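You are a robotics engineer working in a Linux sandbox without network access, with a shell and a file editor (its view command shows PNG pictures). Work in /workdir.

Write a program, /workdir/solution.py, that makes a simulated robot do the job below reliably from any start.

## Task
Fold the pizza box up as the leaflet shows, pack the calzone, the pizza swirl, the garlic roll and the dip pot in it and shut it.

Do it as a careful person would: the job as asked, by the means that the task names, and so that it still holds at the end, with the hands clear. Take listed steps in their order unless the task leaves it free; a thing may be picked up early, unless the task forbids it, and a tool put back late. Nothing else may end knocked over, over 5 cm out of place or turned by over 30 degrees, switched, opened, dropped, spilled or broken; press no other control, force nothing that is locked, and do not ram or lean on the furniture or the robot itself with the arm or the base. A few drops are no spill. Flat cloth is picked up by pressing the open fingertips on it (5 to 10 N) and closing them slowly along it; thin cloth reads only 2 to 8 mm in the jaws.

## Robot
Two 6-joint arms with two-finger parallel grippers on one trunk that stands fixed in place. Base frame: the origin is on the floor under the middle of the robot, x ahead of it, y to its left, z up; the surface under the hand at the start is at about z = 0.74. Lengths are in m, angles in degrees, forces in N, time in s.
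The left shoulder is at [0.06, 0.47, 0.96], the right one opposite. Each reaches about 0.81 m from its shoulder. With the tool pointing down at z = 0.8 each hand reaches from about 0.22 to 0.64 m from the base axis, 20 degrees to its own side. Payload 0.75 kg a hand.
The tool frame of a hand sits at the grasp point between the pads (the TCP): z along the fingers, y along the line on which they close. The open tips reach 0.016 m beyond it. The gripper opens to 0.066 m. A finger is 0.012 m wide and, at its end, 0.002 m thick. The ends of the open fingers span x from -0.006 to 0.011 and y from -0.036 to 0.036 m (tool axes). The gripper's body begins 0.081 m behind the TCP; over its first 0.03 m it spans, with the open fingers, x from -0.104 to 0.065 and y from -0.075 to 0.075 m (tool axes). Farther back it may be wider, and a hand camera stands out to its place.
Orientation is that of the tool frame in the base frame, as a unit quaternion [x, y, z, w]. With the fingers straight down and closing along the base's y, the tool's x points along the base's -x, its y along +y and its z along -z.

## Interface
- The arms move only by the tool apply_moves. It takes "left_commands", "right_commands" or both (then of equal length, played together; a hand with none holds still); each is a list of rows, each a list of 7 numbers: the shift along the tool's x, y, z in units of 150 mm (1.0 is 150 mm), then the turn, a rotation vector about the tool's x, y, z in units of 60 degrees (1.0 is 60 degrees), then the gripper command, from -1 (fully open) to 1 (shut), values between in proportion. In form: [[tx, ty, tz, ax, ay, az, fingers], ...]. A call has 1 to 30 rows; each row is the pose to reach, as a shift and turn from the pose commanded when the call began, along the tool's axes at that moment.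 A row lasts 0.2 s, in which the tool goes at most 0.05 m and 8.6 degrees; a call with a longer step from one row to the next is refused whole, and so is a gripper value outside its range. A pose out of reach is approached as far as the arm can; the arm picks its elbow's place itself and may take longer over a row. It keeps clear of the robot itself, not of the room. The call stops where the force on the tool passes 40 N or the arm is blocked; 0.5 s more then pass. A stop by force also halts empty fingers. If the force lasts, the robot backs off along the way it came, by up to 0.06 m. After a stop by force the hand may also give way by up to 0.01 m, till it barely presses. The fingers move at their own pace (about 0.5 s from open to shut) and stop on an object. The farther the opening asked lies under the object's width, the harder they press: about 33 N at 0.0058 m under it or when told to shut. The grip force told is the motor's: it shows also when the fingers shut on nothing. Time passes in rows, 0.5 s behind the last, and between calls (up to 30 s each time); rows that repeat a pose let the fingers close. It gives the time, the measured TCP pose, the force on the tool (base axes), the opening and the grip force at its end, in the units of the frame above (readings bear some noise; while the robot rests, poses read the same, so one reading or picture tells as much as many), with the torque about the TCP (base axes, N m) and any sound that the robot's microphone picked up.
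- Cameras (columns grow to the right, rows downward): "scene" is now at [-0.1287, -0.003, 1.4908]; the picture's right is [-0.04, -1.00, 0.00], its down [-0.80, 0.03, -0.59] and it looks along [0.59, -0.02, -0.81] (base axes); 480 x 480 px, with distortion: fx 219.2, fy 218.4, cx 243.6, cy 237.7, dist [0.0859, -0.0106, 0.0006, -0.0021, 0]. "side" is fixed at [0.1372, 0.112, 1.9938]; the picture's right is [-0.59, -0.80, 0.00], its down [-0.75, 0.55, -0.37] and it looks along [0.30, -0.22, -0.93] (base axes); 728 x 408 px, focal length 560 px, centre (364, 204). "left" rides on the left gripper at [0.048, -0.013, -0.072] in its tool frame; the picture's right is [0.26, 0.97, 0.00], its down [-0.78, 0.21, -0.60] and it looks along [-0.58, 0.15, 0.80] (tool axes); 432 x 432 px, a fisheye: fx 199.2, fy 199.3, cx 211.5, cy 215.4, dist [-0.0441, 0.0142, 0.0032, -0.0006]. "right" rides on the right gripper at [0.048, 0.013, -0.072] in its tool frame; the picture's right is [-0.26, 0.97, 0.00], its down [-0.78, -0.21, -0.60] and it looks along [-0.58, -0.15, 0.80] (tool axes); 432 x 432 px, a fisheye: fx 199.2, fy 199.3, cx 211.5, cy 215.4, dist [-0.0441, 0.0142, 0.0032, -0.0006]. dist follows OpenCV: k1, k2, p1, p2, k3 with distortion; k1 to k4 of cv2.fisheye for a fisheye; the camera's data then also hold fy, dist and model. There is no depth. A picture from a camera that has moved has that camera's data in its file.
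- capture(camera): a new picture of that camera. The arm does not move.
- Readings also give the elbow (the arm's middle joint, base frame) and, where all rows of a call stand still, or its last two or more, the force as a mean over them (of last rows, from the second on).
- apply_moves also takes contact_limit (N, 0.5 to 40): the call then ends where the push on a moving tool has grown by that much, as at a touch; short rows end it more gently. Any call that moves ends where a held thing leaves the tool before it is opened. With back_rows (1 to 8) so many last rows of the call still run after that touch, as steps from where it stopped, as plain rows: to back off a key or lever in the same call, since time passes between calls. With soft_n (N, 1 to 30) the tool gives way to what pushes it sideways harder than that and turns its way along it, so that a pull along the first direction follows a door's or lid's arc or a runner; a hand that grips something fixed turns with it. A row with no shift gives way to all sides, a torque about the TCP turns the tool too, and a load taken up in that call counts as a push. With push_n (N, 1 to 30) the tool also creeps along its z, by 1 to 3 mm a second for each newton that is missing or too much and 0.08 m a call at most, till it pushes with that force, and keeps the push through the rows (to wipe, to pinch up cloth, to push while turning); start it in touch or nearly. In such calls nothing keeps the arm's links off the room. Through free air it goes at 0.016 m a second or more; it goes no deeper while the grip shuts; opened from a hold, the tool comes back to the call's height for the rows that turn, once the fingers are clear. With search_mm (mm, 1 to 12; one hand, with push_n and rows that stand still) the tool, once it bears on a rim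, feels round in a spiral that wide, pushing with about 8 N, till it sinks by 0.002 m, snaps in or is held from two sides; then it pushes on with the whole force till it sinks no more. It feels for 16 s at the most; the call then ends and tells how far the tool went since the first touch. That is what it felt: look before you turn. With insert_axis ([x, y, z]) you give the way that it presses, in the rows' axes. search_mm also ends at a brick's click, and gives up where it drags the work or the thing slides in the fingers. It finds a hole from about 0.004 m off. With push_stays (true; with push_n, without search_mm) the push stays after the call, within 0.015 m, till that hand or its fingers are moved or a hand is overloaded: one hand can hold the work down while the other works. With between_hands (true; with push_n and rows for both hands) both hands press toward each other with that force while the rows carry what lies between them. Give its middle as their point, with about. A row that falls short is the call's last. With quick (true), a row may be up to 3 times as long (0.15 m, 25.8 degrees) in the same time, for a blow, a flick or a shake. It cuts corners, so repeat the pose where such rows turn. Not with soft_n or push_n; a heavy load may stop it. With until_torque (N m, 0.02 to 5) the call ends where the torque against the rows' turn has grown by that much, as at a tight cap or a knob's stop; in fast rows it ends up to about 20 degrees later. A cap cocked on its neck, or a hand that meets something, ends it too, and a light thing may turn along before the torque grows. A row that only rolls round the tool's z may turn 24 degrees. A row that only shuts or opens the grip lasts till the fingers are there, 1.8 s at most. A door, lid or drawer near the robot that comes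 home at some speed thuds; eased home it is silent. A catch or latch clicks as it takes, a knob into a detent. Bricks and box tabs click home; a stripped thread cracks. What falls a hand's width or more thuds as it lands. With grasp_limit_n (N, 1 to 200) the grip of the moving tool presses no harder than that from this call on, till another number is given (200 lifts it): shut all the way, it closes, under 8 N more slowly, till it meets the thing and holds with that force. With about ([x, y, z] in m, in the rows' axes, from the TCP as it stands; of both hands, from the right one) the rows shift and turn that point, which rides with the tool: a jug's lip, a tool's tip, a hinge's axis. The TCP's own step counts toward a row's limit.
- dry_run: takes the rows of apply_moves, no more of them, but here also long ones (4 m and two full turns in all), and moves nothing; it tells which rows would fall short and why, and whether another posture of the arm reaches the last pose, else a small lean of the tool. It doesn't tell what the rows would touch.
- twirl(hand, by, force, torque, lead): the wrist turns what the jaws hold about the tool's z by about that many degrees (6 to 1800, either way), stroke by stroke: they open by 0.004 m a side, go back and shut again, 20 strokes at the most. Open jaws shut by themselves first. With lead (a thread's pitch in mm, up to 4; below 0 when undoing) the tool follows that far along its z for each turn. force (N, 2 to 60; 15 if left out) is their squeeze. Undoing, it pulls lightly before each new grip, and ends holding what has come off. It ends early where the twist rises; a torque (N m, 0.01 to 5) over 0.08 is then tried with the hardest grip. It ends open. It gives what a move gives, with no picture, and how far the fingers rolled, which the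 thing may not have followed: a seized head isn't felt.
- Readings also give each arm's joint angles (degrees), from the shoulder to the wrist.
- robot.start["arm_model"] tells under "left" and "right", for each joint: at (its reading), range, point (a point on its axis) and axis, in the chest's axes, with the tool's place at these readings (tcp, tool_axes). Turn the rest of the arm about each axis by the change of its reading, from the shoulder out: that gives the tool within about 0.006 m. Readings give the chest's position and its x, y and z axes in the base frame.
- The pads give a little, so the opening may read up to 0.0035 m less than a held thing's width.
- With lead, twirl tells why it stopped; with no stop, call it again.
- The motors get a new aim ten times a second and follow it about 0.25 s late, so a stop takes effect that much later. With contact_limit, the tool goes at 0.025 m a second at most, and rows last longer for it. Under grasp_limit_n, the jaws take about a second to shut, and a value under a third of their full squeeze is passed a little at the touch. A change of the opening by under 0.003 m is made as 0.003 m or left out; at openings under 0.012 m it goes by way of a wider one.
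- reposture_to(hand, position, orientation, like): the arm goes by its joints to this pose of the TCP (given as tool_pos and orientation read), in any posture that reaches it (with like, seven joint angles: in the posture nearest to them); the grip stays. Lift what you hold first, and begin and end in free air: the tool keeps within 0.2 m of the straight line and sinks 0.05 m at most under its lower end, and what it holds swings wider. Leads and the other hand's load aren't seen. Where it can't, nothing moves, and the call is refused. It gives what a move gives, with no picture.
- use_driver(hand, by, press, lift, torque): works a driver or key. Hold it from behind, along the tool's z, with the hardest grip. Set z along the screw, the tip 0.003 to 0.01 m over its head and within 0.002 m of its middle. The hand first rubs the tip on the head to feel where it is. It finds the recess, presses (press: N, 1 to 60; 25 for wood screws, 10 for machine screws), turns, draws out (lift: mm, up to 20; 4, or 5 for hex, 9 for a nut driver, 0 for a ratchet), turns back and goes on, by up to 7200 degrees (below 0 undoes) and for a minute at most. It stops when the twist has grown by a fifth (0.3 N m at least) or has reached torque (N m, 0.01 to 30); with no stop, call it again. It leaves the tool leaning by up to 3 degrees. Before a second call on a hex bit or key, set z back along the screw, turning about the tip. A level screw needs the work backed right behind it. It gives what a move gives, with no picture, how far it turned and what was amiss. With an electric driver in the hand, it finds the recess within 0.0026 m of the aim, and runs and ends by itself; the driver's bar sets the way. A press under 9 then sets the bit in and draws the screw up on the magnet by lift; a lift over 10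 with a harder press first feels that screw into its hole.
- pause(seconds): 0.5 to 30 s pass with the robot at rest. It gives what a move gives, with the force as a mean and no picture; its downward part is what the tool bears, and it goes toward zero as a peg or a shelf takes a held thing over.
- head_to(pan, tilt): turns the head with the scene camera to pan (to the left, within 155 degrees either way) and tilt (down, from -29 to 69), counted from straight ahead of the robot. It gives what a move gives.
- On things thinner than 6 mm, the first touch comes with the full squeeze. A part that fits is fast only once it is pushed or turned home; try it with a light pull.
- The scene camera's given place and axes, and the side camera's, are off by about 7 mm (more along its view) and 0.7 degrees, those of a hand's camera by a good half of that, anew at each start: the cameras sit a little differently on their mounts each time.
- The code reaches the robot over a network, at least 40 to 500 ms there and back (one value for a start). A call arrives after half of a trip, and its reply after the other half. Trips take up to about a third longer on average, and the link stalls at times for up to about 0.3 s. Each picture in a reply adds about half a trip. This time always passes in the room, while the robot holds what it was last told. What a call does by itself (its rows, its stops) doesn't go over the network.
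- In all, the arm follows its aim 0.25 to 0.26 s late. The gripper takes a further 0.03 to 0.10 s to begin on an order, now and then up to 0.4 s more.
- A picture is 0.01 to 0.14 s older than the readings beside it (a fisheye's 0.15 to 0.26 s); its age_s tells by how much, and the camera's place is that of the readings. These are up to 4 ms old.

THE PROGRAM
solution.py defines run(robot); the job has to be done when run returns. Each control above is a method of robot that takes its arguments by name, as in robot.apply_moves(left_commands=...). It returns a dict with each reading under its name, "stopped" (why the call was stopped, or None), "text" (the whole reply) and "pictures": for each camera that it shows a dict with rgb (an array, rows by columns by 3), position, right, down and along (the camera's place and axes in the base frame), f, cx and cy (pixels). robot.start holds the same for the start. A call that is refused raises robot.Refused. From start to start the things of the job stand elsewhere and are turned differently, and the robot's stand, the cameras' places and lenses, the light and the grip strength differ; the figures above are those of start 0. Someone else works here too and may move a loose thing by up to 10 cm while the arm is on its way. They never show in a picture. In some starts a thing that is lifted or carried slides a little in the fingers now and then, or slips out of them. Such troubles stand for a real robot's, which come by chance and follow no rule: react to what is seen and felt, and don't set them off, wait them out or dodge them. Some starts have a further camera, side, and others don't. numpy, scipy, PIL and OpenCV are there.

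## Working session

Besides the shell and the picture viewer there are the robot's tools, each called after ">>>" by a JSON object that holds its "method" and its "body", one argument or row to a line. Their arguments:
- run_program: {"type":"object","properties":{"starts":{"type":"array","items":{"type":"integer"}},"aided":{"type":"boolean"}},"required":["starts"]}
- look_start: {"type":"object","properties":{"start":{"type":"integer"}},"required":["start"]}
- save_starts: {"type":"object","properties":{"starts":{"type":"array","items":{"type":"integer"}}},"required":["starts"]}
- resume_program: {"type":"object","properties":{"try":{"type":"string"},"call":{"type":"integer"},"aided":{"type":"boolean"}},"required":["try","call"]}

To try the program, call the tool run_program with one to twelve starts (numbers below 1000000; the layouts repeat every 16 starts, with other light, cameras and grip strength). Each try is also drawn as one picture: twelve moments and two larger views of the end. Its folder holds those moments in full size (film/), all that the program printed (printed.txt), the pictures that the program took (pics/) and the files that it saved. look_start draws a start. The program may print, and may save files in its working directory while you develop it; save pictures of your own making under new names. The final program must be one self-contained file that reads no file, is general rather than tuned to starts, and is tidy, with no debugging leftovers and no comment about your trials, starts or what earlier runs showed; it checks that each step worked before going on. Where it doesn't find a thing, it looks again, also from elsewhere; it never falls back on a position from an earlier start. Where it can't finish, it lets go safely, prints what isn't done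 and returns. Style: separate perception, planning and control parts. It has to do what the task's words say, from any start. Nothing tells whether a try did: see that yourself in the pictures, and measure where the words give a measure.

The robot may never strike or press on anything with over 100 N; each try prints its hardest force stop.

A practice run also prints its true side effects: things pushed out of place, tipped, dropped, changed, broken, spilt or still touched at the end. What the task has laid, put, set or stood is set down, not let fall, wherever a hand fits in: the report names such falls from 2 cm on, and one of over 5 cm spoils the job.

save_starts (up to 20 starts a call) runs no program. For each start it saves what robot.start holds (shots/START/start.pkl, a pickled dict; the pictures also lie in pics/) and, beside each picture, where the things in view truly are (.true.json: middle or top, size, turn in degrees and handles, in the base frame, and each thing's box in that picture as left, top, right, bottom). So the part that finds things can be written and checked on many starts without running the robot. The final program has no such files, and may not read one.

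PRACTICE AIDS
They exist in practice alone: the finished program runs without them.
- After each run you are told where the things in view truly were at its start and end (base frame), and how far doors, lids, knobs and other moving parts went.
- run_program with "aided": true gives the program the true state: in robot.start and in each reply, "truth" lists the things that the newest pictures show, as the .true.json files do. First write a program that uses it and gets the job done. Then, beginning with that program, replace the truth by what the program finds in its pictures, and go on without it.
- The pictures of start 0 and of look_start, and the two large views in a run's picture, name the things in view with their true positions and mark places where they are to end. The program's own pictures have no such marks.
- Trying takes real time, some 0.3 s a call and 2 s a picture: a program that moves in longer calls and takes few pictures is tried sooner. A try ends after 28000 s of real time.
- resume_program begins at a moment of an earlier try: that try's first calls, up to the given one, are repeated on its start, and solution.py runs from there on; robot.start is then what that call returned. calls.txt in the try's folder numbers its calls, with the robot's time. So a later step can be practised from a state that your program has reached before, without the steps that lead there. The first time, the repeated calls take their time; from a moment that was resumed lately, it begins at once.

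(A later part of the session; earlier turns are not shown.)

```bash
cd /workdir; cat src/plans.py
```

```text
from food import *

# ---------------------------------------------------------------------------
# Planning: the tool's poses in each manoeuvre
# ---------------------------------------------------------------------------

OPEN = 66.0
DOWN = np.diag([-1.0, 1.0, -1.0])
CREASE_MOMENT = 140.0
FINGER = ((2, 16), (10, -10), (18, -35), (25, -48), (32, -60))
HAND = np.array([(x, y, z) for x in (-28, 28) for y in (-75, 75) for z in (-81, -125)]
                + [(-104, y, z) for y in (-22, 22) for z in (-81, -125)]
                + [(65, y, z) for y in (-20, 20) for z in (-60, -100)]
                + [(x, y, -225) for x in (-40, 40) for y in (-40, 40)], float)


def fingertip(side=0, width=0.0):
    """The end of a finger's inner face in the tool frame; side 0 is between the two."""
    return np.array([2.5, side * width / 2, 16.0])


@dataclass
class Aim:
    """A tool frame, a jaw opening, and the wrench to exert there (about the TCP, N and N m)."""

    frame: Frame
    width: float
    wrench: np.ndarray = field(default_factory=lambda: np.zeros(6))

    @staticmethod
    def tip_at(point, R, width, side=0, force=(0, 0, 0)):
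        return Aim(Frame(R, point - R @ fingertip(side, width)), width).pushing(force, point)

    def pushing(self, force, point=None):
        lever = self.frame.R @ fingertip() if point is None else point - self.frame.p
        return replace(self, wrench=self.wrench + np.r_[force, np.cross(lever / 1000, force)])

    def twisting(self, torque):
        return replace(self, wrench=self.wrench + np.r_[0, 0, 0, self.frame.R[:, 2] * torque])

    def shifted(self, shift):
        return Aim(self.frame.shifted(shift), self.width)

    def backed(self, distance):
        return self.shifted(-distance * self.frame.R[:, 2])

    def opened(self, width):
        return Aim(self.frame, width)

    def hull(self):
        fingers = [(2.5, side * (self.width / 2 + out), z) for side in (-1, 1) for out, z in FINGER]
        return self.frame(np.r_[fingers, HAND])

    def way_to(self, other, step, swing):
        shift, vector = other.frame.p - self.frame.p, turn_vector(other.frame.R @ self.frame.R.T)
        count = max(1, math.ceil(norm(shift) / step), math.ceil(norm(vector) / swing))
        return [Aim(Frame(turn(vector * s) @ self.frame.R, self.frame.p + shift * s),
                    self.width + (other.width - self.width) * s,
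                    self.wrench + (other.wrench - self.wrench) * s)
                for s in np.arange(1, count + 1) / count]


def pointing(z, y):
    """Tool axes with the fingers along z, closing along y."""
    z = unit(z)
    y = unit(y - z * (y @ z))
    return np.c_[np.cross(y, z), y, z]


def leaning(box, tilt, roll=0.0):
    """The tool leaning towards the box's front; unrolled, it closes across the box with its camera below."""
    return box.frame.R @ turn(-X * tilt) @ pointing(-Z, X) @ turn(Z * roll)


class Manoeuvre:
    """The poses of one piece of work on a box; `option` is one of the ways in which it can be done.

    The wrist has to stay bent by `BEND`, since the force readings are wild where it is straight.
    """

    OPTIONS, BEND = (0,), 7

    def __init__(self, box, option, name=None):
        self.box, self.option, self.name = box, option, name

    def poses(self):
        """The aims that the left and the right arm pass through."""
        return [], []

    def footing(self):
        """Points that need the table under them."""
        return []

    def states(self):
        """The shapes that the box takes on the table."""
        return [self.box]


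class Slide(Manoeuvre):
    """Both open fingertips of the right hand on the base, to drag the blank."""

    def aim(self):
        return Aim.tip_at(self.box.frame([0, -10, CARD]), leaning(self.box, 0, 180), OPEN)

    def hover(self):
        return self.aim().shifted(Z * 100)

    def poses(self):
        return [], [self.aim()]


class Straddle(Manoeuvre):
    """The right hand astride a crease, slanted along it: the inner finger on the parent panel's side."""

    OPTIONS = (0, 10, -10, 20, -20)

    def __init__(self, box, option, name, along=0.0):
        super().__init__(box, option, name)
        self.crease, self.length = box.crease(name) @ Frame(p=Y * along), PANELS[name].length
        self.outer = 1 if name.startswith("near") else -1

    def orientation(self, lean):
        return self.crease.R @ turn(-Y * lean) @ turn(-X * self.option) @ pointing(-Z, self.outer * X)

    def standing(self, inside, lean, width, height=0.0, force=np.zeros(3), share=0.0):
        """The inner fingertip on the parent panel; the outer one bears a share of the force."""
        point = self.crease([-inside, 0, CARD / 2 + height])
        aim = Aim.tip_at(point, self.orientation(lean), width, -self.outer, force * (1 - share))
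        return aim.pushing(force * share, aim.frame(fingertip(self.outer, width)))

    def on_flap(self, angle, radius, lean, width, side, press=0.0):
        """One fingertip on its face of the flap (side 1 is the outer one)."""
        point = self.crease(turn(-Y * angle) @ [radius, 0, -side * CARD / 2])
        return Aim.tip_at(point, self.orientation(lean), width, side * self.outer, -Z * press)

    def gripping(self, angle, depth, lean=None, press=0.0):
        """The flap between the jaws; where the tool leans less than the flap, the jaws part just enough."""
        lean = angle - 90 if lean is None else lean
        gap = (depth + 5) * sin(angle - 90 - lean)
        aim = self.on_flap(angle, self.length - depth, lean, CARD + gap, 1, press)
        return aim if gap > 1 else replace(aim, width=0)

    def hover(self):
        return self.standing(18, 0, OPEN, 116)

    def poses(self):
        return [], [self.gripping(90, 20).opened(26)]


class Handle(Straddle):
    """The grip that steadies the box while its front is folded: on the near side, leaning away from the left hand."""

    OPTIONS = (20,)

    def __init__(self, box, option=20, name="near side"):
        super().__init__(box, option, name, 58)

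    def held(self, lift=0.0):
        return self.gripping(90, 20).shifted(Z * lift)


class Lever(Straddle):
    """Levering a raised flap farther up, with this grip, press on the pivot and push along the panel."""

    BEND = 15
    LEANS = (0, 2.5, 5, 8, 11, 14, 18, 22, 26, 30)
    GRIP, PRESS, PUSH = 9.0, 20.0, 4.0

    def reach(self, angle):
        """How far the flap's edge lies beyond the crease."""
        return self.length * cos(angle) + CARD / 2 * sin(angle)

    def poses(self):
        return [], [self.hover(), *[self.standing(18, lean, OPEN - lean / 2) for lean in (0, 14, 22, 30)]]

    def footing(self):
        return [self.crease([-18, 0, 0]), self.crease([self.length + 2, 0, 0])]


class Prise(Lever):
    """Levering a flat flap off the table, which needs a firm hand that is square to the crease."""

    OPTIONS = (0,)
    LEANS = (-1, 0.5, 2, 3.5, 5, 7, 9) + Lever.LEANS[4:]
    GRIP, PRESS, PUSH = 19.0, 32.0, 7.0

    def poses(self):
        return [], super().poses()[1][:-1]


class Overfold(Straddle):
    """Folding a flap far enough past upright for it to spring back to upright."""

    DEPTH, GOAL = 14.0, 146.0

    def way(self):
        return [self.gripping(angle, self.DEPTH, min(angle - 90, 50), 15 * ((angle - 85) / (self.GOAL - 85)) ** 2)
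                for angle in np.linspace(90, self.GOAL, 12)]

    def poses(self):
        return [], [self.hover(), self.gripping(80, self.DEPTH)] + self.way()[1::2]

    def footing(self):
        return [self.crease([10, 0, 0])]


class Ear(Manoeuvre):
    """The upright right hand on both faces of an ear, while the left one holds the blank down."""

    def __init__(self, box, option, name):
        super().__init__(box, option, name)
        crease = box.crease(name)
        self.up = np.sign(crease.R[2, 1])
        self.hinge, self.out = crease([0, self.up * 8.5, 0]), unit(crease.R[:, 0] * [1, 1, 0])
        self.goal = 163.0 if "front" in name else 175.0
        self.anchor = box.frame([-72 if name == "far front ear" else 72, 185, CARD])

    def aim(self, angle, width, roll=0.0, press=0.0):
        along = turn(-Z * self.up * angle) @ self.out
        R = turn(-Z * self.up * roll) @ pointing(-Z, np.cross(along, Z))
        return Aim.tip_at(self.hinge + along * (PANELS[self.name].length - 17), R, width, force=-Z * press)

    def hold(self):
        return Aim.tip_at(self.anchor, leaning(self.box, 28), 0)

    def poses(self):
        way = [self.aim(angle, 0) for angle in (-40, 0, 45, 90, 135, self.goal)]
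        return [self.hold()], [self.aim(-40, 24).shifted(Z * 20)] + way

    def footing(self):
        return [self.anchor]


class Scoop(Manoeuvre):
    """The lower finger of the open left hand lifts the front, while the right hand tips the box to let it under."""

    ACROSS, LIFT = -57.0, 62.0

    def finger(self, point, tilt):
        R = leaning(self.box, tilt, -90)
        return Aim.tip_at(point, R, OPEN, int(np.sign(R[:, 1] @ self.box.frame.R[:, 1])))

    def under(self, along, height):
        return self.finger(self.box.frame([self.ACROSS, along, height]), 42)

    def behind(self, wall, tilt=42):
        return self.finger(self.box.folded(front_wall=wall).placements()["front wall"]([self.ACROSS, 132.5, 0]), tilt)

    def extent(self):
        """How far the front reaches out."""
        at, back = self.box.placements(), self.box.frame.inverse()
        return max(back(at[name]([0, end, 0]))[1] for name, end in (("wall top", 148), ("inner wall", 201)))

    def way(self):
        """In front of the edge, under it, and on up towards the front wall."""
        edge = self.extent()
        return [self.under(edge + 21, 18), self.under(edge - 27, 16), self.under(edge - 41, min(34, edge - 128))]

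    def hover(self):
        return self.under(190, 110)

    def poses(self):
        left = [self.hover(), *self.way(), self.behind(45), self.behind(90)]
        return left, [Handle(self.box).held(lift).opened(26) for lift in (0, self.LIFT)]


class RollOver(Scoop):
    """One left fingertip behind the front wall and the other behind the inner wall, rolling both over the ears."""

    KEYS = [(45, 14, 30, 50, 0), (60, 14, 32, 52, 20), (75, 14, 32, 52, 50), (90, 16, 32, 50, 55), (90, 45, 32, 50, 50),
            (90, 70, 32, 42), (90, 90, 33, 25), (90, 105, 34, 10), (90, 120, 35, 0), (90, 140, 37, 0)]

    def aim(self, wall, top, radius, tilt, width=None, share=1.0):
        """Without a given width, the jaws open just so far that the outer finger backs the front wall."""
        first = min(max(top / 2, top - 10), 90)
        at = self.box.folded(front_wall=wall, wall_top=first, inner_wall=top - first).placements()
        inner, hinge = at["inner wall"]([self.ACROSS, 151.3 + radius, 0]), at["front wall"]([self.ACROSS, 96.5, 0])
        R = leaning(self.box, tilt, -90)
        side = -int(np.sign(R[:, 1] @ self.box.frame.R[:, 1]))
        across, normal = -side * R[:, 1], at["front wall"].R[:, 2]
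        push = at["inner wall"].R[:, 2] * CREASE_MOMENT / (radius + 3) * share
        if width is not None:
            return Aim.tip_at(inner, R, width, side, push)
        width = (hinge - inner) @ normal / (across @ normal)
        lever = norm(inner + across * width - hinge) if tilt > 91 - wall else 46
        lack = CREASE_MOMENT * share - np.cross(inner - hinge, push) @ self.box.frame.R[:, 0]
        return Aim.tip_at(inner, R, width, side, push).pushing(normal * max(lack, 0) / lever,
                                                               hinge + at["front wall"].R[:, 1] * lever)

    def entry(self):
        """The shut fingers in front of the inner wall's free edge, and then under it."""
        first, edge = self.aim(*self.KEYS[0]), self.box.placements()["inner wall"]([self.ACROSS, 201, 0])
        return [Aim.tip_at(edge + self.box.frame.R @ [0, ahead, -17], first.frame.R, 0) for ahead in (20, -8)]

    def hover(self):
        return self.under(150, 125)

    def poses(self):
        entry = RollOver(self.box.folded(front_wall=45, curl=0), 0).entry()
        left = [*entry, *[self.aim(*key) for key in self.KEYS[::2]], Seat(self.box, 0).around(10)]
        return left, [Handle(self.box).held().opened(26)]

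    def states(self):
        return [self.box.folded(front_wall=min(self.box.angles["front wall"], 45))]


class Seat(Manoeuvre):
    """Squeezing the rolled wall until its tabs find their slots, and pressing them in from above."""

    def around(self, width, height=9.0):
        R = leaning(self.box, 0, -90)
        side = int(np.sign(R[:, 1] @ self.box.frame.R[:, 1]))
        return Aim.tip_at(self.box.frame([Scoop.ACROSS, 99, height]), R, width, side)

    def on_top(self):
        return Aim.tip_at(self.box.frame([-20, 90, 52.5]), leaning(self.box, 0, 180), 0)

    def hover(self):
        return self.around(OPEN, 130)

    def poses(self):
        return [], [self.around(10), self.on_top()]


class LidLift(Manoeuvre):
    """The right hand on the flap, creasing the back wall and the lid, while the left one holds the base.

    The keys are angles of the back wall, the lid and the flap, and the seconds for which they are held.
    """

    DEPTH = 18.0
    KEYS = [(0, 0, 70, 0), (30, 8, 50, 0), (60, 8, 25, 0), (91, 8, 5, 0), (91, 38, -15, 10), (88, 22, -40, 0), (60, 16, -35, 0), (44, 15, -5, 0)]

    def aim(self, wall, lid, flap):
        return Straddle(self.box.folded(back_wall=wall, lid=lid), 0, "flap").gripping(flap, self.DEPTH)

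    def start(self):
        """The angles at which the flap is taken: it is pinched more upright than it stands where the table is near."""
        angles = self.box.angles
        return angles["back wall"], angles["lid"], max(angles["flap"], 75 - self.box.raised()), 0

    def hover(self):
        """Upright over the lid's end."""
        flat = Straddle(self.box.folded(back_wall=0, lid=0), 0, "flap")
        return flat.standing(70, 0, OPEN, 110).shifted(self.box.crease("flap").p - flat.crease.p)

    def hold(self):
        return Aim.tip_at(self.box.frame([-30, 20, CARD]), leaning(self.box, 38, -90), 0)

    def poses(self):
        return [self.hold()], [self.aim(*key[:3]) for key in self.KEYS]

    def states(self):
        return [self.box.folded(back_wall=wall, lid=lid) for wall, lid, _, _ in self.KEYS[:2]]


class FlapFold(LidLift):
    """Creasing the flap of the raised lid."""

    KEYS = [(40, 14, 10, 0), (45, 12, 60, 0), (35, 5, 129, 10), (44, 15, 76, 0)]

    def states(self):
        return [self.box]


class Wing(FlapFold):
    """The right hand on both faces of a wing from the raised lid's end; it slants more as the wing nears the lid."""

    OPTIONS = (0, 180)
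    GOAL, SLANT = 150.0, 30.0

    def aim(self, angle, width, slant=None):
        crease, end = self.box.crease(self.name), -self.box.placements()["lid"].R[:, 1]
        out, _, normal = (crease.R @ turn(-Y * angle)).T
        slant = np.interp(angle, [60, 135], [0, self.SLANT]) if slant is None else slant
        R = pointing(-end * cos(slant) - out * sin(slant), np.cross(end, out)) @ turn(Z * self.option)
        return Aim.tip_at(crease.p + end * 39 + out * 26, R, width)

    def hover(self):
        return self.aim(self.box.angles[self.name], OPEN).backed(80)

    def poses(self):
        return [self.hold()], [self.aim(0, OPEN).backed(80), self.aim(0, 50), *[self.aim(angle, 0) for angle in (50, 100, self.GOAL)]]


class Closing(Manoeuvre):
    """The right hand pushes the lid over and then backs the box; the left one tucks the flap in."""

    TUCK = [(70, 80), (71, 92), (72, 102), (73, 112), (77, 112), (80, 110)]

    def hold(self):
        return Aim.tip_at(self.box.frame([-35, 93, 51.5]), leaning(self.box, 38, -90), 0)

    def hover(self):
        return self.hold().backed(90)

    def on_lid(self, wall, lid):
        point = self.box.folded(back_wall=wall, lid=lid).placements()["lid"]([20, -239, 0])
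        return Aim.tip_at(point, self.box.frame.R @ turn(X * np.interp(wall, [40, 90], [65, 55])) @ DOWN, 0)

    def backstop(self, gap, rise=0.0):
        return Aim.tip_at(self.box.frame([-15, -98 - gap, 40 + rise]), self.box.frame.R @ turn(X * 50) @ DOWN, 0)

    def corner(self, lid, flap, tilt=None, width=None):
        """One left fingertip on the lid and the other on the flap, or else with the given tilt and opening."""
        at = self.box.folded(back_wall=90, lid=lid, flap=flap).placements()
        upper = at["lid"]([-15, -295, 0])
        if tilt is None:
            span = (at["flap"]([-15, -350, 0]) - upper) @ self.box.frame.R
            tilt, width = atan2(-span[2], span[1]), norm(span)
        R = leaning(self.box, tilt, -90)
        return Aim.tip_at(upper, R, width, int(np.sign(-R[:, 1] @ self.box.frame.R[:, 1])))

    def poses(self):
        left = [self.hold(), self.corner(69, 74, 8, 62).shifted(Z * 40), self.corner(73, 112), self.corner(90, 90, 8, 62)]
        return left, [self.on_lid(*key) for key in ((42, 14), (65, 14), (90, 14), (90, 68))] + [self.backstop(1), self.backstop(30, 40)]


def holding(tilt, bank=0.0):
    """The tool's frame from the foot of a piece of food, heading along x, with the fingertips just off the ground."""
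    R = turn(X * bank) @ turn(-Y * tilt) @ DOWN
    lowest = min((R @ [x, y, 16])[2] for x in (-6, 11) for y in (-30, 30))
    return Frame(R, -(R @ [2.5, 0, 8]) * [1, 1, 0] + Z * (0.5 - lowest))


class Packing(Manoeuvre):
    """The left hand setting the food down; each slot has its place in the box, the tool's heading and its tilt."""

    SLOTS = {"calzone": (-38, 24, 0, 20), "pizza swirl": (35, 36, 10, 20),
             "garlic roll": (35, -30, 15, 31), "dip pot": (-32, -50, 15, 31)}

    def slot(self, food):
        across, along, heading, _ = self.SLOTS[food]
        return self.box.frame @ Frame(turn(Z * (heading - 90)), [across, along, CARD])

    def aim(self, food, hold):
        """A hand that leans far is righted a little, to keep its camera above the other pieces."""
        excess = max(0, atan2(hold.R[0, 2], -hold.R[2, 2]) - 35)
        return Aim(self.slot(food) @ Frame(turn(Y * excess), Z * (1 + 20 * sin(excess))) @ hold, 0)

    def hover(self):
        return Aim.tip_at(self.box.frame([0, 70, 130]), leaning(self.box, 10), OPEN)

    def poses(self):
        aims = [self.aim(food, holding(slot[3])).opened(56) for food, slot in self.SLOTS.items()]
        return aims + [aim.shifted(Z * 70) for aim in aims], []


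@dataclass
class Picking:
    """The left hand round a piece of food, leaning as it will in the box."""

    place: Frame
    hold: Frame
    margin: float = 0.0

    def aim(self):
        return Aim(self.place @ self.hold, OPEN)

    def hover(self):
        return self.aim().backed(70).shifted(Z * 20)


# ---------------------------------------------------------------------------
# Planning: where on the table a manoeuvre is done
# ---------------------------------------------------------------------------


class Planner:
    """Rates places for the box, given as rows of x, y and yaw, by the least margin in millimetres that they leave."""

    AMPLE = 25.0

    def __init__(self, room, shoulders):
        self.room, self.shoulders = room, shoulders

    @staticmethod
    def carried(points, places, anchored=True):
        """Points of a box at the origin, for the box at each place."""
        points, angle = np.reshape(points, (-1, 3)), np.radians(places[:, 2:])
        x = np.cos(angle) * points[:, 0] - np.sin(angle) * points[:, 1] + places[:, :1] * anchored
        y = np.sin(angle) * points[:, 0] + np.cos(angle) * points[:, 1] + places[:, 1:2] * anchored
        return np.stack([x, y, np.broadcast_to(points[:, 2], x.shape)], -1)

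    @staticmethod
    def reach(shoulder, wrists, fingers, jaws, least=Manoeuvre.BEND):
        """The margin to the stretched and the folded arm and to the wrist's limits; `jaws` is None if they may flip."""
        def dot(a, b):
            return (a * b).sum(-1)

        def angle(a, b, axis):
            return np.abs(np.degrees(np.arctan2(dot(np.cross(a, b), axis), dot(a, b))))

        away = wrists - shoulder
        level, distance = np.hypot(away[..., 0], away[..., 1]), np.linalg.norm(away, axis=-1)
        slope = link_slopes(away)[1]
        forearm = away * [1, 1, 0] * (np.cos(slope) / level)[..., None] + Z * np.sin(slope)[..., None]
        bend, pitch = np.degrees(np.arccos(np.clip(dot(forearm, fingers), -1, 1))), np.cross(forearm, fingers)
        margins = [585 - distance, distance - 230, 3 * (bend - least), 3 * (126 - bend), 150 - angle(np.cross(Z, away), pitch, forearm)]
        return np.minimum.reduce(margins + ([] if jaws is None else [2 * (170 - angle(pitch, jaws, fingers))]))

    def clearance(self, points):
        """The margin to the room; a lack of it weighs much more than one of reach."""
        clearance = self.room.clearance(points)
        return 5 + np.minimum(clearance, 5 * clearance)

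    def parts(self, manoeuvre, places):
        corners = [frame(np.c_[PANELS[name].outline, np.zeros(len(PANELS[name].outline))])
                   for box in manoeuvre.states() for name, frame in box.placements().items()]
        footing = manoeuvre.footing() + [manoeuvre.box.frame([x, y, 0]) for x in (-70, 70) for y in (-140, 70)]
        parts = [self.clearance(self.carried(np.vstack(corners), places)), self.room.support(self.carried(footing, places)) + 10]
        for shoulder, aims in zip(self.shoulders, manoeuvre.poses()):
            if aims:
                parts.append(self.clearance(self.carried([aim.hull() for aim in aims], places)))
                fingers, jaws = (self.carried([aim.frame.R[:, i] for aim in aims], places, False) for i in (2, 1))
                wrists = self.carried([aim.backed(WRIST).frame.p for aim in aims], places)
                parts.append(self.reach(shoulder, wrists, fingers, None if isinstance(manoeuvre, Ear) else jaws, manoeuvre.BEND))
        return np.array([part.min(1) for part in parts])

    def margins(self, kind, name, box, places):
        """For each option of a kind of manoeuvre, the margin at each place."""
        origin = replace(box, frame=Frame(p=Z * TABLE))
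        return np.array([self.parts(kind(origin, option, name), places).min(0) for option in kind.OPTIONS])

    def rate(self, work, box, places):
        return np.min([self.margins(kind, name, box, places).max(0) for kind, name in work], 0)

    def manoeuvre(self, kind, name, box):
        """The manoeuvre for the box where it is, with the first option that leaves ample margin, or the best."""
        margins = self.margins(kind, name, box, box.place[None])[:, 0]
        return kind(box, kind.OPTIONS[np.minimum(margins, self.AMPLE).argmax()], name)

    def best_place(self, work, box, may_turn=True):
        """The box at the best place for a list of manoeuvres, and the margin there."""
        yaws = range(-36, 37, 6) if may_turn else [box.yaw]
        places = np.stack(np.meshgrid(range(240, 501, 20), range(-380, -39, 20), yaws), -1).reshape(-1, 3)
        for steps in (np.array([7, 7, 2 * may_turn]), None):
            margins = self.rate(work, box, places)
            merit = np.minimum(margins, 1.8 * self.AMPLE) - np.linalg.norm((places - box.place) * [1, 1, 3], axis=1) / 25
            best = merit.argmax()
            if steps is not None:
                places = places[best] + steps * np.stack(np.meshgrid(*[np.arange(-2, 3)] * 3), -1).reshape(-1, 3)
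        return box.at(places[best]), margins[best]

    @staticmethod
    def above(points, things, radius):
        """How far points stay beside or above upright cylinders with these tops."""
        apart = points[..., None, :] - things
        return np.maximum(np.hypot(apart[..., 0], apart[..., 1]) - radius, apart[..., 2]).min(-1)

    def headroom(self, aims, box):
        """For each aim, how far the hand stays from the room and above the box."""
        hulls, rim = np.array([aim.hull() for aim in aims]), placed(box, Edges.PANEL[::3], Edges.POINT[::3])
        return np.minimum(self.above(hulls, rim, 35), self.room.clearance(hulls)).min(-1)

    def picking(self, food, places, box):
        """The way to take a piece of food that is in reach and clear of the platform, the box and the other pieces."""
        place, shoulder, least = places[food], self.shoulders[0], Packing.SLOTS[food][3]
        heading = atan2(*(place.p - shoulder)[1::-1])
        if food == "calzone":
            heading += (place.yaw - heading + 90) % 180 - 90
        rim = placed(box, Edges.PANEL[::3], Edges.POINT[::3])
        others = np.array([Z * -1e3] + [other.p + Z * 24 for name, other in places.items() if name != food])

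        def plan(swing, tilt, bank):
            picking = Picking(Frame(turn(Z * (heading + swing)), place.p), holding(tilt, bank))
            aims = picking.aim(), picking.hover()
            hull, axes = aims[0].hull(), np.array([aim.frame.R for aim in aims])
            reach = self.reach(shoulder, np.array([aim.backed(WRIST).frame.p for aim in aims]), axes[..., 2], axes[..., 1])
            margins = [reach, self.room.surroundings(hull) + 5, self.above(hull, others, 25), self.above(hull, rim, 8), [10]]
            return replace(picking, margin=np.concatenate(margins).min() - 0.05 * abs(swing) - 0.1 * (tilt - least) + 0.25 * bank)

        swings = (0, -10, 10) if food == "calzone" else range(-60, 61, 15)
        options = product(swings, range(least, 48, 3), (0, -6, -12, -18))
        return max((plan(*option) for option in options), key=lambda picking: picking.margin)


def overviews(arm, box, name):
    """Aims high above a crease, from which the hand's camera looks both ways along it."""
    crease = box.crease(name)
    away = (crease([25, 0, 0]) - arm.shoulder) * [1, 1, 0]
    point = (arm.shoulder + away * min(1, 540 / norm(away))) * [1, 1, 0] + Z * (TABLE + 190)
    found = []
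    for heading in (90, 270):
        for offset in (0, 20, -20):
            aim = Aim(Frame(turn(Z * (crease.yaw + heading + offset)) @ DOWN, point), OPEN)
            q = arm.posture(aim.frame)
            if q is not None and abs(q[5]) < 170:
                found.append((-abs(q[5] - arm.wanted[5]), aim))
                break
    return [aim for _, aim in sorted(found, key=lambda item: item[0])]


def lookout(arm, point):
    """An aim from which the hand's camera looks down on a point, or as near to that as the arm reaches."""
    away = (point - arm.shoulder) * [1, 1, 0]
    over = (arm.shoulder + unit(away) * np.clip(norm(away) - 10, 260, 545)) * [1, 1, 0] + Z * (TABLE + 155)
    return Aim(Frame(turn(Z * atan2(away[1], away[0])) @ DOWN, over), OPEN)


def calibration_poses(arm, blank, room, count=10):
    """Tool frames from which a hand's camera sees the blank, in postures as unlike each other as can be."""
    random, found = np.random.default_rng(1), []
    along, lean = ((-220, 60), (-30, 30)) if arm.name == "right" else ((-40, 100), (-50, 5))
    for _ in range(20000):
        target = blank.frame([random.uniform(-30, 30), random.uniform(*along), 0])
        R = turn(X * random.uniform(*lean)) @ turn(Y * random.uniform(-30, 25)) @ turn(Z * random.uniform(-150, 150)) @ DOWN
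        sight = R @ arm.seat.R[:, 2]
        aim = Aim(Frame(R, target + sight / sight[2] * random.uniform(200, 260) - R @ arm.seat.p), OPEN)
        if (sight[2] < -0.6 and aim.hull()[:, 2].min() > TABLE + 105 and room.clearance(aim.hull()).min() > 60
                and 270 < norm(aim.backed(WRIST).frame.p - arm.shoulder) < 560):
            q = arm.posture(aim.frame)
            if q is not None and 18 < q[4] < 115 and abs(q[3]) < 90 and abs(q[5]) < 160:
                found.append((q, aim))
        if len(found) == 120:
            break
    if len(found) < count:
        raise Failure(f"the {arm.name} hand cannot look at the blank")
    postures, chosen = np.array([q for q, _ in found]) / [15, 15, 20, 25, 20, 60], [0]
    while len(chosen) < count:
        chosen.append(int(np.linalg.norm(postures[:, None] - postures[chosen], axis=2).min(1).argmax()))
    return [found[i][1] for i in sorted(chosen, key=lambda i: postures[i, 5])]
```

```bash
cd /workdir; sed -n 296,400p src/job.py
```

```text
        inside, force = self.span(plan, angle)
        width, floor, push, twist = arm.width, arm.aim.width, plan.crease.R[:, 0] * plan.PUSH, 0.0
        force -= push / 2
        with suppress(Failure):
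            for lean in plan.LEANS:
                grip = min(plan.GRIP, float(np.interp(lean, [-1, 2, 5, 13, 18, 24, 30], [11, 16, 19, 19, 14, 8, 7])))
                stance = plan.standing(inside, lean, width, -1, force).twisting(twist)
                arm.move(replace(stance, width=floor), swing=2, hold=0, grasp_limit_n=grip)
                excess = arm.contact_force() - push - Z * np.interp(lean, [11, 30], [plan.PRESS, 16])
                force += np.clip([0.4 * excess[0], 0.4 * excess[1], max(excess[2], norm(arm.force) - 33)], -8, 8)
                twist += 0.7 * (arm.sensed("torque") @ arm.frame.R[:, 2]) * (plan.option == 0)
                inside, width = inside - (width - arm.width) / 2, arm.width
                if width < floor + 1 or arm.sensed("finger_force") < 2 or abs(arm.wanted[4]) < plan.BEND + 2:
                    break
            else:
                arm.wait(3)
        clear, width = min(inside + 4, OPEN - 3 - plan.length), min(OPEN, max(width + 12, 40))
        with suppress(Failure):
            arm.move(plan.standing(inside, lean, arm.width, 0.5), plan.standing(clear, lean, width, 2), hold=2)
        way = [plan.standing(clear, lean, width, 10), plan.standing(clear, lean / 2, width, 22 + plan.length)]
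        arm.move(*way if arm.solve(way) else [arm.aim.backed(30 + plan.length)], hold=0)

    def overfold(self, name, seconds):
        arm = self.right
        self.approach(arm, Straddle, name, [])
        goal = self.better_place([(Overfold, name)], Planner.AMPLE, held=True) or self.box
        plan = self.planner.manoeuvre(Overfold, name, goal)
        grip = Overfold(self.box, plan.option, name)
        self.travel(arm, grip.hover())
        end = name.split()[0]
        nearby = {f"{end} front ear": (-60, 15), f"{end} back ear": (-60, 15), f"{end} wing": (0, 21)}
        self.box = self.box.loosened({name: (1, 106)} | (nearby if name.endswith("side") else {}))
        self.pinch(grip, plan.DEPTH, -8)
        arm.move(plan.gripping(85, plan.DEPTH))
        self.box = self.box.at(goal.place)
        self.check_pinch()
        arm.move(*plan.way())
        arm.wait(seconds)
        arm.move(*plan.way()[::-1])
        self.box = self.box.folded(**{name: 88}).loosened({name: (61, 106)})
        self.unpinch()

    def prise(self, name):
        """Lever a flap up until the fingers can take it."""
        for enough in [52] * 9 + [44] * 5:
            self.inspect(name)
            if self.box.angles[name] >= enough:
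                return
            self.lever(self.approach(self.right, Prise if self.box.angles[name] < 12 else Lever, name))
        raise Failure(f"the {name} does not come up")

    def fold_up(self, name):
        """Fold a side or a wing so that it stays upright."""
        for enough in (84, 84, 80, 76):
            self.prise(name)
            if self.box.angles[name] >= enough:
                return
            self.overfold(name, 30 if name.endswith("side") else 20)
        raise Failure(f"the {name} does not stay upright")

    def turn_ear(self, name):
        """Turn an ear in, at a place that also suits the next ones as far as they can share one."""
        arm, work = self.right, [(Ear, other) for other in EARS[EARS.index(name):3] or [name]]
        self.inspect(name)
        for enough in (76, 76, 70, 65):
            self.station(work)
            anchor = Ear(self.box, 0, name).hold()
            if not self.left.engaged or norm(anchor.frame.p - self.left.aim.frame.p) > 25:
                self.unhold()
                self.hold(self.approach(self.left, Ear, name, work=work, hover=lambda plan: plan.hold().shifted(Z * 90)).hold(), 10)
            angle = self.box.angles[name]
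            self.box = self.box.loosened({name: (angle - 12, angle + 12) if angle < 70 else (angle - 45, 111)})
            plan = self.approach(arm, Ear, name, [], lambda plan: self.ear_hover(plan, self.ear_roll(plan)))
            start, roll = self.box.angles[name], self.ear_roll(plan)
            if start >= enough:
                return
            twist, flip = roll % 180, roll - roll % 180
            self.travel(arm, self.ear_hover(plan, roll))
            self.box = self.box.loosened({name: (-60, max(start + 6, 60))})
            arm.reach(plan.aim(start, 24, roll).shifted(Z * 24))
            arm.reach(plan.aim(start, 24, roll), step=12)
            arm.move(*[plan.aim(start + twist * s, 24 - 16 * s, roll - twist * s) for s in (0.25, 0.5, 0.75, 1)],
                     plan.aim(start + twist, 0, flip), hold=4, grasp_limit_n=200)
            self.check_pinch()
            self.box = self.box.loosened({name: (-60, 111)})
            arm.move(*[plan.aim(a, 0, flip, 2) for a in np.linspace(start + twist, plan.goal, 28)[1:]], swing=8)
            arm.wait(4)
            self.check_pinch()
            arm.move(*[plan.aim(a, 0, flip) for a in np.linspace(plan.goal, 84, 12)[1:]], swing=8)
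            self.box = self.box.folded(**{name: 84})
            self.unpinch()
        raise Failure(f"the {name} does not stay turned in")

    def ear_hover(self, plan, roll):
        return plan.aim(self.box.angles[plan.name], 24, roll).shifted(Z * 85)

    def ear_roll(self, plan):
        """The way round, and the twist at the start, with which the wrist can follow an ear all the way."""
        arm, start = self.right, self.box.angles[plan.name]
        for roll in (0, 180, 15, 195, 30, 210):
            q = arm.posture(plan.aim(start, 0, roll).frame)
            way = [plan.aim(a, 0, roll - roll % 180) for a in np.arange(start + roll % 180, plan.goal + 5, 10)]
            if q is not None and abs(q[5]) < 172 and arm.solve(way, q):
                return roll
        raise Failure(f"the wrist cannot follow the {plan.name}")
```

```bash
cd /workdir; cat src/box.py src/control.py
```

```text
from geometry import *

# ---------------------------------------------------------------------------
# The box. Its frame has its origin on the table under the middle of the base,
# x towards the far side wall and y towards the front wall.
# ---------------------------------------------------------------------------

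CARD = 3.0
CURL = ("wall top", "inner wall")
SIDES = ("far side", "near side")
EARS = ("near back ear", "far back ear", "near front ear", "far front ear")


def mirrored(outline):
    return [(-x, y) for x, y in outline][::-1]


def symmetric(half):
    return half + mirrored(half)


@dataclass
class Panel:
    """A panel of the flat blank: where it hinges, which way and how far it extends, its outline."""

    parent: str | None
    hinge: tuple
    outward: tuple
    length: float
    outline: list


def blank_panels():
    side = [(91.5, -93), (139.6, -93), (139.6, 93), (91.5, 93)]
    front_ear = [(94.3, 93), (138.2, 93), (138.2, 133), (128, 152), (94.3, 152)]
    back_ear = [(94.3, -147), (128, -147), (138.2, -129), (138.2, -93), (94.3, -93)]
    wing = [(86.2, -321), (126, -306), (126, -193), (120, -178), (112, -166), (103, -156.5), (94, -151), (86.2, -149)]
    inner = [(87.5, 151.3), (87, 198.5), (67, 198.5), (66, 201.2), (35, 201.2), (34, 198.5)]
    panels = {
        "base": Panel(None, (0, 0), (1, 0), 0, symmetric([(91.5, -96.5), (91.5, 96.5)])),
        "front wall": Panel("base", (0, 96.5), (0, 1), 48.2, symmetric([(92.5, 96.5), (92.5, 144.7)])),
        "wall top": Panel("front wall", (0, 144.7), (0, 1), 6.6, symmetric([(89, 144.7), (89, 151.3)])),
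        "inner wall": Panel("wall top", (0, 151.3), (0, 1), 47.2, symmetric(inner)),
        "back wall": Panel("base", (0, -96.5), (0, -1), 47.5, symmetric([(91.5, -144), (91.5, -96.5)])),
        "lid": Panel("back wall", (0, -144), (0, -1), 184, symmetric([(86.2, -328), (86.2, -144)])),
        "flap": Panel("lid", (0, -328), (0, -1), 39, symmetric([(69, -367), (81, -328)])),
    }
    for end, s, shape in (("far", 1, list), ("near", -1, mirrored)):
        panels[f"{end} side"] = Panel("base", (s * 91.5, 0), (s, 0), 48.1, shape(side))
        panels[f"{end} front ear"] = Panel(f"{end} side", (s * 116, 93), (0, 1), 59, shape(front_ear))
        panels[f"{end} back ear"] = Panel(f"{end} side", (s * 116, -93), (0, -1), 54, shape(back_ear))
        panels[f"{end} wing"] = Panel("lid", (s * 86.2, -250), (s, 0), 39.8, shape(wing))
    return panels


PANELS = blank_panels()


@dataclass
class Box:
    """Where the box is and how far each crease is folded; `unsure` holds the span of each angle that has to be seen again."""

    frame: Frame
    angles: dict = field(default_factory=lambda: {name: 0.0 for name in PANELS if name != "base"})
    unsure: dict = field(default_factory=dict)

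    def placements(self):
        """For each panel, the frame that carries points of the flat blank to their present places."""
        frames = {"base": self.frame}
        for name, panel in PANELS.items():
            if panel.parent:
                axis = np.array([panel.outward[1], -panel.outward[0], 0.0])
                frames[name] = frames[panel.parent] @ Frame.about(np.array([*panel.hinge, CARD / 2]), axis * self.angles[name])
        return frames

    def crease(self, name):
        """Frame in the middle of a crease: x along the unfolded panel, z off its parent's inner face."""
        panel = PANELS[name]
        outward = np.array([*panel.outward, 0.0])
        local = Frame(np.c_[outward, np.cross(Z, outward), Z], [*panel.hinge, CARD / 2])
        return self.placements()[panel.parent] @ local

    def folded(self, **angles):
        """The box with these angles known; the curl is that of the wall top and the inner wall alike."""
        angles = {name.replace("_", " "): angle for name, angle in angles.items()}
        angles |= dict.fromkeys(CURL, angles.pop("curl")) if "curl" in angles else {}
        settled = set(angles) | ({"curl"} if CURL[0] in angles else set())
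        return Box(self.frame, self.angles | angles, {name: span for name, span in self.unsure.items() if name not in settled})

    def loosened(self, spans):
        return replace(self, unsure=self.unsure | spans)

    def angle(self, name):
        return np.mean([self.angles[part] for part in CURL]) if name == "curl" else self.angles[name]

    def raised(self):
        """How far the lid has turned from lying open on the table."""
        return self.angles["back wall"] + self.angles["lid"]

    def known(self):
        """The panels that hang on no unsure crease."""
        names = ["base"]
        for name, panel in PANELS.items():
            if panel.parent in names and ("curl" if name in CURL else name) not in self.unsure:
                names.append(name)
        return names

    @property
    def yaw(self):
        return self.frame.yaw

    @property
    def place(self):
        return np.array([*self.frame.p[:2], self.yaw])

    def at(self, place):
        return replace(self, frame=Frame(turn(Z * place[2]), [*place[:2], TABLE]))
from plans import *

# ---------------------------------------------------------------------------
# Control: the arms
# ---------------------------------------------------------------------------

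JOINT_STIFFNESS = np.array([58, 345, 295, 13, 48, 36.0])
JOINT_FRICTION = np.array([0.25, 0.15, 0.37, 0.3, 0.22, 0.3])


class Arm:
    """One arm, in true coordinates.

    `zero` holds the calibrated errors of the joint readings. Commands lead the wanted joint angles
    by the friction lag of each joint and by the give that the wanted wrench causes.
    """

    def __init__(self, robot, name):
        self.robot, self.name, self.reply = robot, name, robot.start
        chest = Frame(np.array(robot.start["chest axes"]).T, 1000 * np.array(robot.start["chest position"]))
        self.kin = Kinematics(robot.start["arm_model"][name], Frame(p=chest.p))
        self.shoulder = self.kin.points[1]
        self.zero, self.mount = np.zeros(6), Frame()
        self.seat = self.reading.inverse() @ stated_frame(robot.start["pictures"][name])
        self.sag = np.array([0, -0.35, 0, 0, 0, 0])
        self.engaged, self.adrift, self.clicks = False, False, 0
        self.restart(self.width)

    def restart(self, width, commanded=None):
        """Go on from the measured pose, which after a stop is also the commanded one."""
        self.commanded = commanded or self.reading
        self.wanted = self.joints
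        self.lead = np.zeros(6)
        self.aim = Aim(self.frame, width)

    def calibrate(self, zero, mount):
        self.zero, self.mount = zero, mount
        self.aim = replace(self.aim, frame=self.kin.forward(self.wanted + zero))

    def call(self, control, **arguments):
        self.reply = getattr(self.robot, control)(**arguments)
        self.clicks += str(self.reply.get("heard")).count("click")

    def sensed(self, key):
        return self.reply[f"{self.name}_{key}"]

    @property
    def reading(self):
        return Frame(Rotation.from_quat(self.sensed("orientation")).as_matrix(),
                     1000 * np.array(self.sensed("tool_pos")))

    @property
    def joints(self):
        return self.kin.inverse(self.reading, np.array(self.sensed("joint angles"))[Kinematics.JOINTS])[0]

    @property
    def frame(self):
        return self.kin.forward(self.joints + self.zero)

    @property
    def width(self):
        return 1000 * self.sensed("grip_width")

    @property
    def force(self):
        return np.array(self.reply.get(f"{self.name}_mean force", self.sensed("ft_force")))

    def contact_force(self):
        """The force on the tool after a move, less what the friction of shoulder and elbow adds to the reading."""
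        falling, rising = self.lag
        shoulder, elbow = ((2 * self.lead - falling - rising) / (rising - falling))[1:3].clip(-1, 1)
        return self.force - 6 * shoulder * Z - 6.5 * elbow * unit((self.aim.frame.p - self.shoulder) * [1, 1, 0])

    @property
    def load(self):
        """For each joint, its load relative to the usual one; only the shoulder's varies much."""
        tool, points, _ = self.kin.chain(self.wanted)
        levers = np.hypot(*(np.array([points[2], points[4], tool.p]) - self.shoulder)[:, :2].T)
        return np.array([1, levers @ [0.75, 0.85, 0.4] / 610, 1, 1, 1, 1])

    @property
    def lag(self):
        """How far each joint stays behind its command when falling and when rising."""
        load = self.load
        return self.sag * load + np.outer([-1, 1], JOINT_FRICTION + [0, 0.48 * load[1], 0, 0, 0, 0])

    def tip(self, side=0):
        return self.frame(fingertip(side, self.width))

    def solve(self, path, q=None):
        """The aims and joint readings along a path, closer where a joint turns fast; None if the arm cannot follow."""
        q = (self.wanted if q is None else q) + self.zero
        aims, angles, ahead = [replace(self.aim, frame=self.kin.forward(q))], [], path[::-1]
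        while ahead:
            following, reached = self.kin.inverse(ahead[-1].frame, q)
            if reached and np.abs(following - q).max() < 20:
                q = following
                aims.append(ahead.pop())
                angles.append(q - self.zero)
                continue
            between = aims[-1].way_to(ahead[-1], 0.5, 0.15)
            if len(between) < 2:
                return None
            ahead.append(between[len(between) // 2 - 1])
        return aims[1:], angles

    def posture(self, frame):
        """The joint readings for a tool frame with the elbow up and the wrist bent down, or None."""
        away = frame(-WRIST * Z) - self.shoulder
        upper, forearm = np.degrees(link_slopes(away))
        q = np.array([atan2(away[1], away[0]) * self.kin.axes[0][2], 78.8 - upper, 11.2 + upper - forearm, 0, 0, 0])
        pitch = np.cross(self.kin.forward(q).R[:, 2], frame.R[:, 2])
        for joint, column, wanted in ((3, 1, pitch), (4, 2, frame.R[:, 2]), (5, 1, frame.R[:, 1])):
            tool, _, axes = self.kin.chain(q)
            q[joint] = atan2(np.cross(tool.R[:, column], wanted) @ axes[joint], tool.R[:, column] @ wanted)
        q, reached = self.kin.inverse(frame, q)
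        return q - self.zero if reached else None

    def flight(self, aim, start):
        """The aims and joint readings on a way joint by joint, no lower or farther ahead than its ends; None if out of reach."""
        goal, first = self.posture(aim.frame), self.kin.forward(start + self.zero)
        if goal is None:
            return None
        shares = np.linspace(0, 1, 2 + int(max(np.abs(goal - start).max() / 7, norm(aim.frame.p - first.p) / 40)))[1:]
        angles = [start + (goal - start) * s for s in shares]
        for i, q in enumerate(angles):
            frame = self.kin.forward(q + self.zero)
            shift = (X * min(0, max(aim.frame.p[0], first.p[0]) + 20 - frame.p[0])
                     + Z * max(0, min(aim.frame.p[2], first.p[2]) - frame.p[2]))
            if norm(shift) > 5:
                angles[i] = self.kin.inverse(frame.shifted(shift), q + self.zero)[0] - self.zero
        return [Aim(self.kin.forward(q + self.zero), aim.width) for q in angles], angles

    def fly(self, aim):
        flight = self.flight(aim, self.wanted)
        if flight is None:
            raise Failure(f"the {self.name} arm cannot reach {np.round(aim.frame.p)}")
        self.play(*flight, 0)

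    def move(self, *aims, step=25, swing=6, hold=1, **options):
        """Go through the aims on straight lines."""
        path = []
        for aim in aims:
            path += (path[-1] if path else self.aim).way_to(aim, step, swing)
        way = self.solve(path)
        if way is None:
            raise Failure(f"the {self.name} arm cannot reach {np.round(aims[-1].frame.p)}")
        self.play(*way, hold, **options)

    def reach(self, *aims, **options):
        """Move to a point in free air and get there exactly."""
        self.move(*aims, **options)
        self.learn()
        self.settle()

    def grip(self, width, rows=4, **options):
        self.move(replace(self.aim, width=width), hold=rows, **options)

    def wait(self, seconds):
        self.call("pause", seconds=seconds)

    def play(self, path, angles, hold, **options):
        rows, self.travel = [], np.zeros(6)
        for aim, q in zip(path, angles):
            change, self.wanted = q - self.wanted, q
            self.travel = np.where(change * self.travel < 0, 0, self.travel) + change
            lag = np.where(change < 0, *self.lag)
            self.lead = self.lead + np.clip(np.abs(change) / 0.15, 0, 1) * (lag - self.lead)
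            rows.append(self.row(aim))
        self.aim = path[-1]
        self.send(rows + rows[-1:] * hold, **options)

    def row(self, aim):
        give = np.degrees(self.kin.jacobian(self.wanted + self.zero)[1].T @ aim.wrench / JOINT_STIFFNESS)
        return Aim(self.kin.forward(self.wanted + self.lead + give), aim.width)

    def send(self, rows, **options):
        """Play commands. A stop for a thing that left the fingers is passed over: holds are checked by the opening."""
        stops = 0
        while rows:
            steps = []
            for row in rows:
                steps += (steps[-1] if steps else Aim(self.commanded, row.width)).way_to(row, 48, 8.3)
            batch, rows, back = steps[:30], steps[30:], self.commanded.inverse()
            commands = [[*(back @ row.frame).p / 150, *turn_vector((back @ row.frame).R) / 60,
                         float(np.clip(1 - 2 * row.width / OPEN, -1, 1))] for row in batch]
            self.call("apply_moves", **{f"{self.name}_commands": commands}, **options)
            self.commanded, stop = batch[-1].frame, self.reply["stopped"] or ""
            slip = re.search(r"row (\d+).*held thing left", stop)
            short = self.short_row()
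            if slip and stops < 4:
                self.commanded, rows, stops = self.reading, batch[min(int(slip[1]), len(batch)) - 1:] + rows, stops + 1
            elif stop:
                self.restart(batch[-1].width)
                raise Failure(f"the {self.name} arm {stop}")
            elif short:
                self.commanded, self.adrift = batch[min(short, len(batch)) - 1].frame, True
                if norm(self.commanded.p - (batch + rows)[-1].frame.p) > 8:
                    self.restart(batch[-1].width, self.commanded)
                    raise Failure(f"the {self.name} arm fell short")
                return

    def short_row(self):
        """The number of the row that fell short in the last call, or None."""
        found = re.search(r"as far as the arm can: row (\d+)", self.reply["text"])
        return found and int(found[1])

    def realign(self):
        """After a row that fell short, make the robot's commanded pose the one that is kept here."""
        if self.adrift:
            with suppress(self.robot.Refused):
                self.call("reposture_to", hand=self.name, position=list(self.commanded.p / 1000),
                          orientation=list(Rotation.from_matrix(self.commanded.R).as_quat()), like=list(self.sensed("joint angles")))
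                self.adrift = False

    def learn(self):
        """Learn the joints' sag from a move through free air."""
        surprise = self.lead + self.wanted - self.joints - np.where(self.travel < 0, *self.lag)
        self.sag += 0.4 * surprise / self.load * ((np.abs(self.travel) > 0.3) & (np.abs(surprise) < 2))
        self.travel = np.zeros(6)

    def settle(self, tries=2, tolerance=0.8):
        """Nudge the joints that fell short."""
        for _ in range(tries):
            error = self.aim.frame.inverse() @ self.frame
            if self.short_row() or norm(error.p) < tolerance and norm(turn_vector(error.R)) < 0.4:
                break
            short = self.wanted - self.joints
            lead = self.lead + short
            lead = np.where(short > 0, np.maximum(lead, self.lag[1]), np.minimum(lead, self.lag[0]))
            self.lead = self.lead + np.clip(np.abs(short) / 0.15, 0, 1) * (lead - self.lead)
            self.send([self.row(self.aim)] * 2)

    def rest(self):
        """Take the lead out of the command, so that the arm does not creep on while it stands."""
        self.lead = self.lag.mean(0)
        self.send([self.row(self.aim)])

    def shoot(self):
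        """A picture from the hand's camera, taken at rest."""
        self.wait(0.5)
        picture = self.robot.capture(camera=self.name)["pictures"][self.name]
        return Shot(picture, self.kin, self.kin.inverse(stated_frame(picture) @ self.seat.inverse(), self.joints)[0], self.seat)

    def view(self):
        shot = self.shoot()
        return View(shot.picture, shot.frame(self.zero, self.mount))
```

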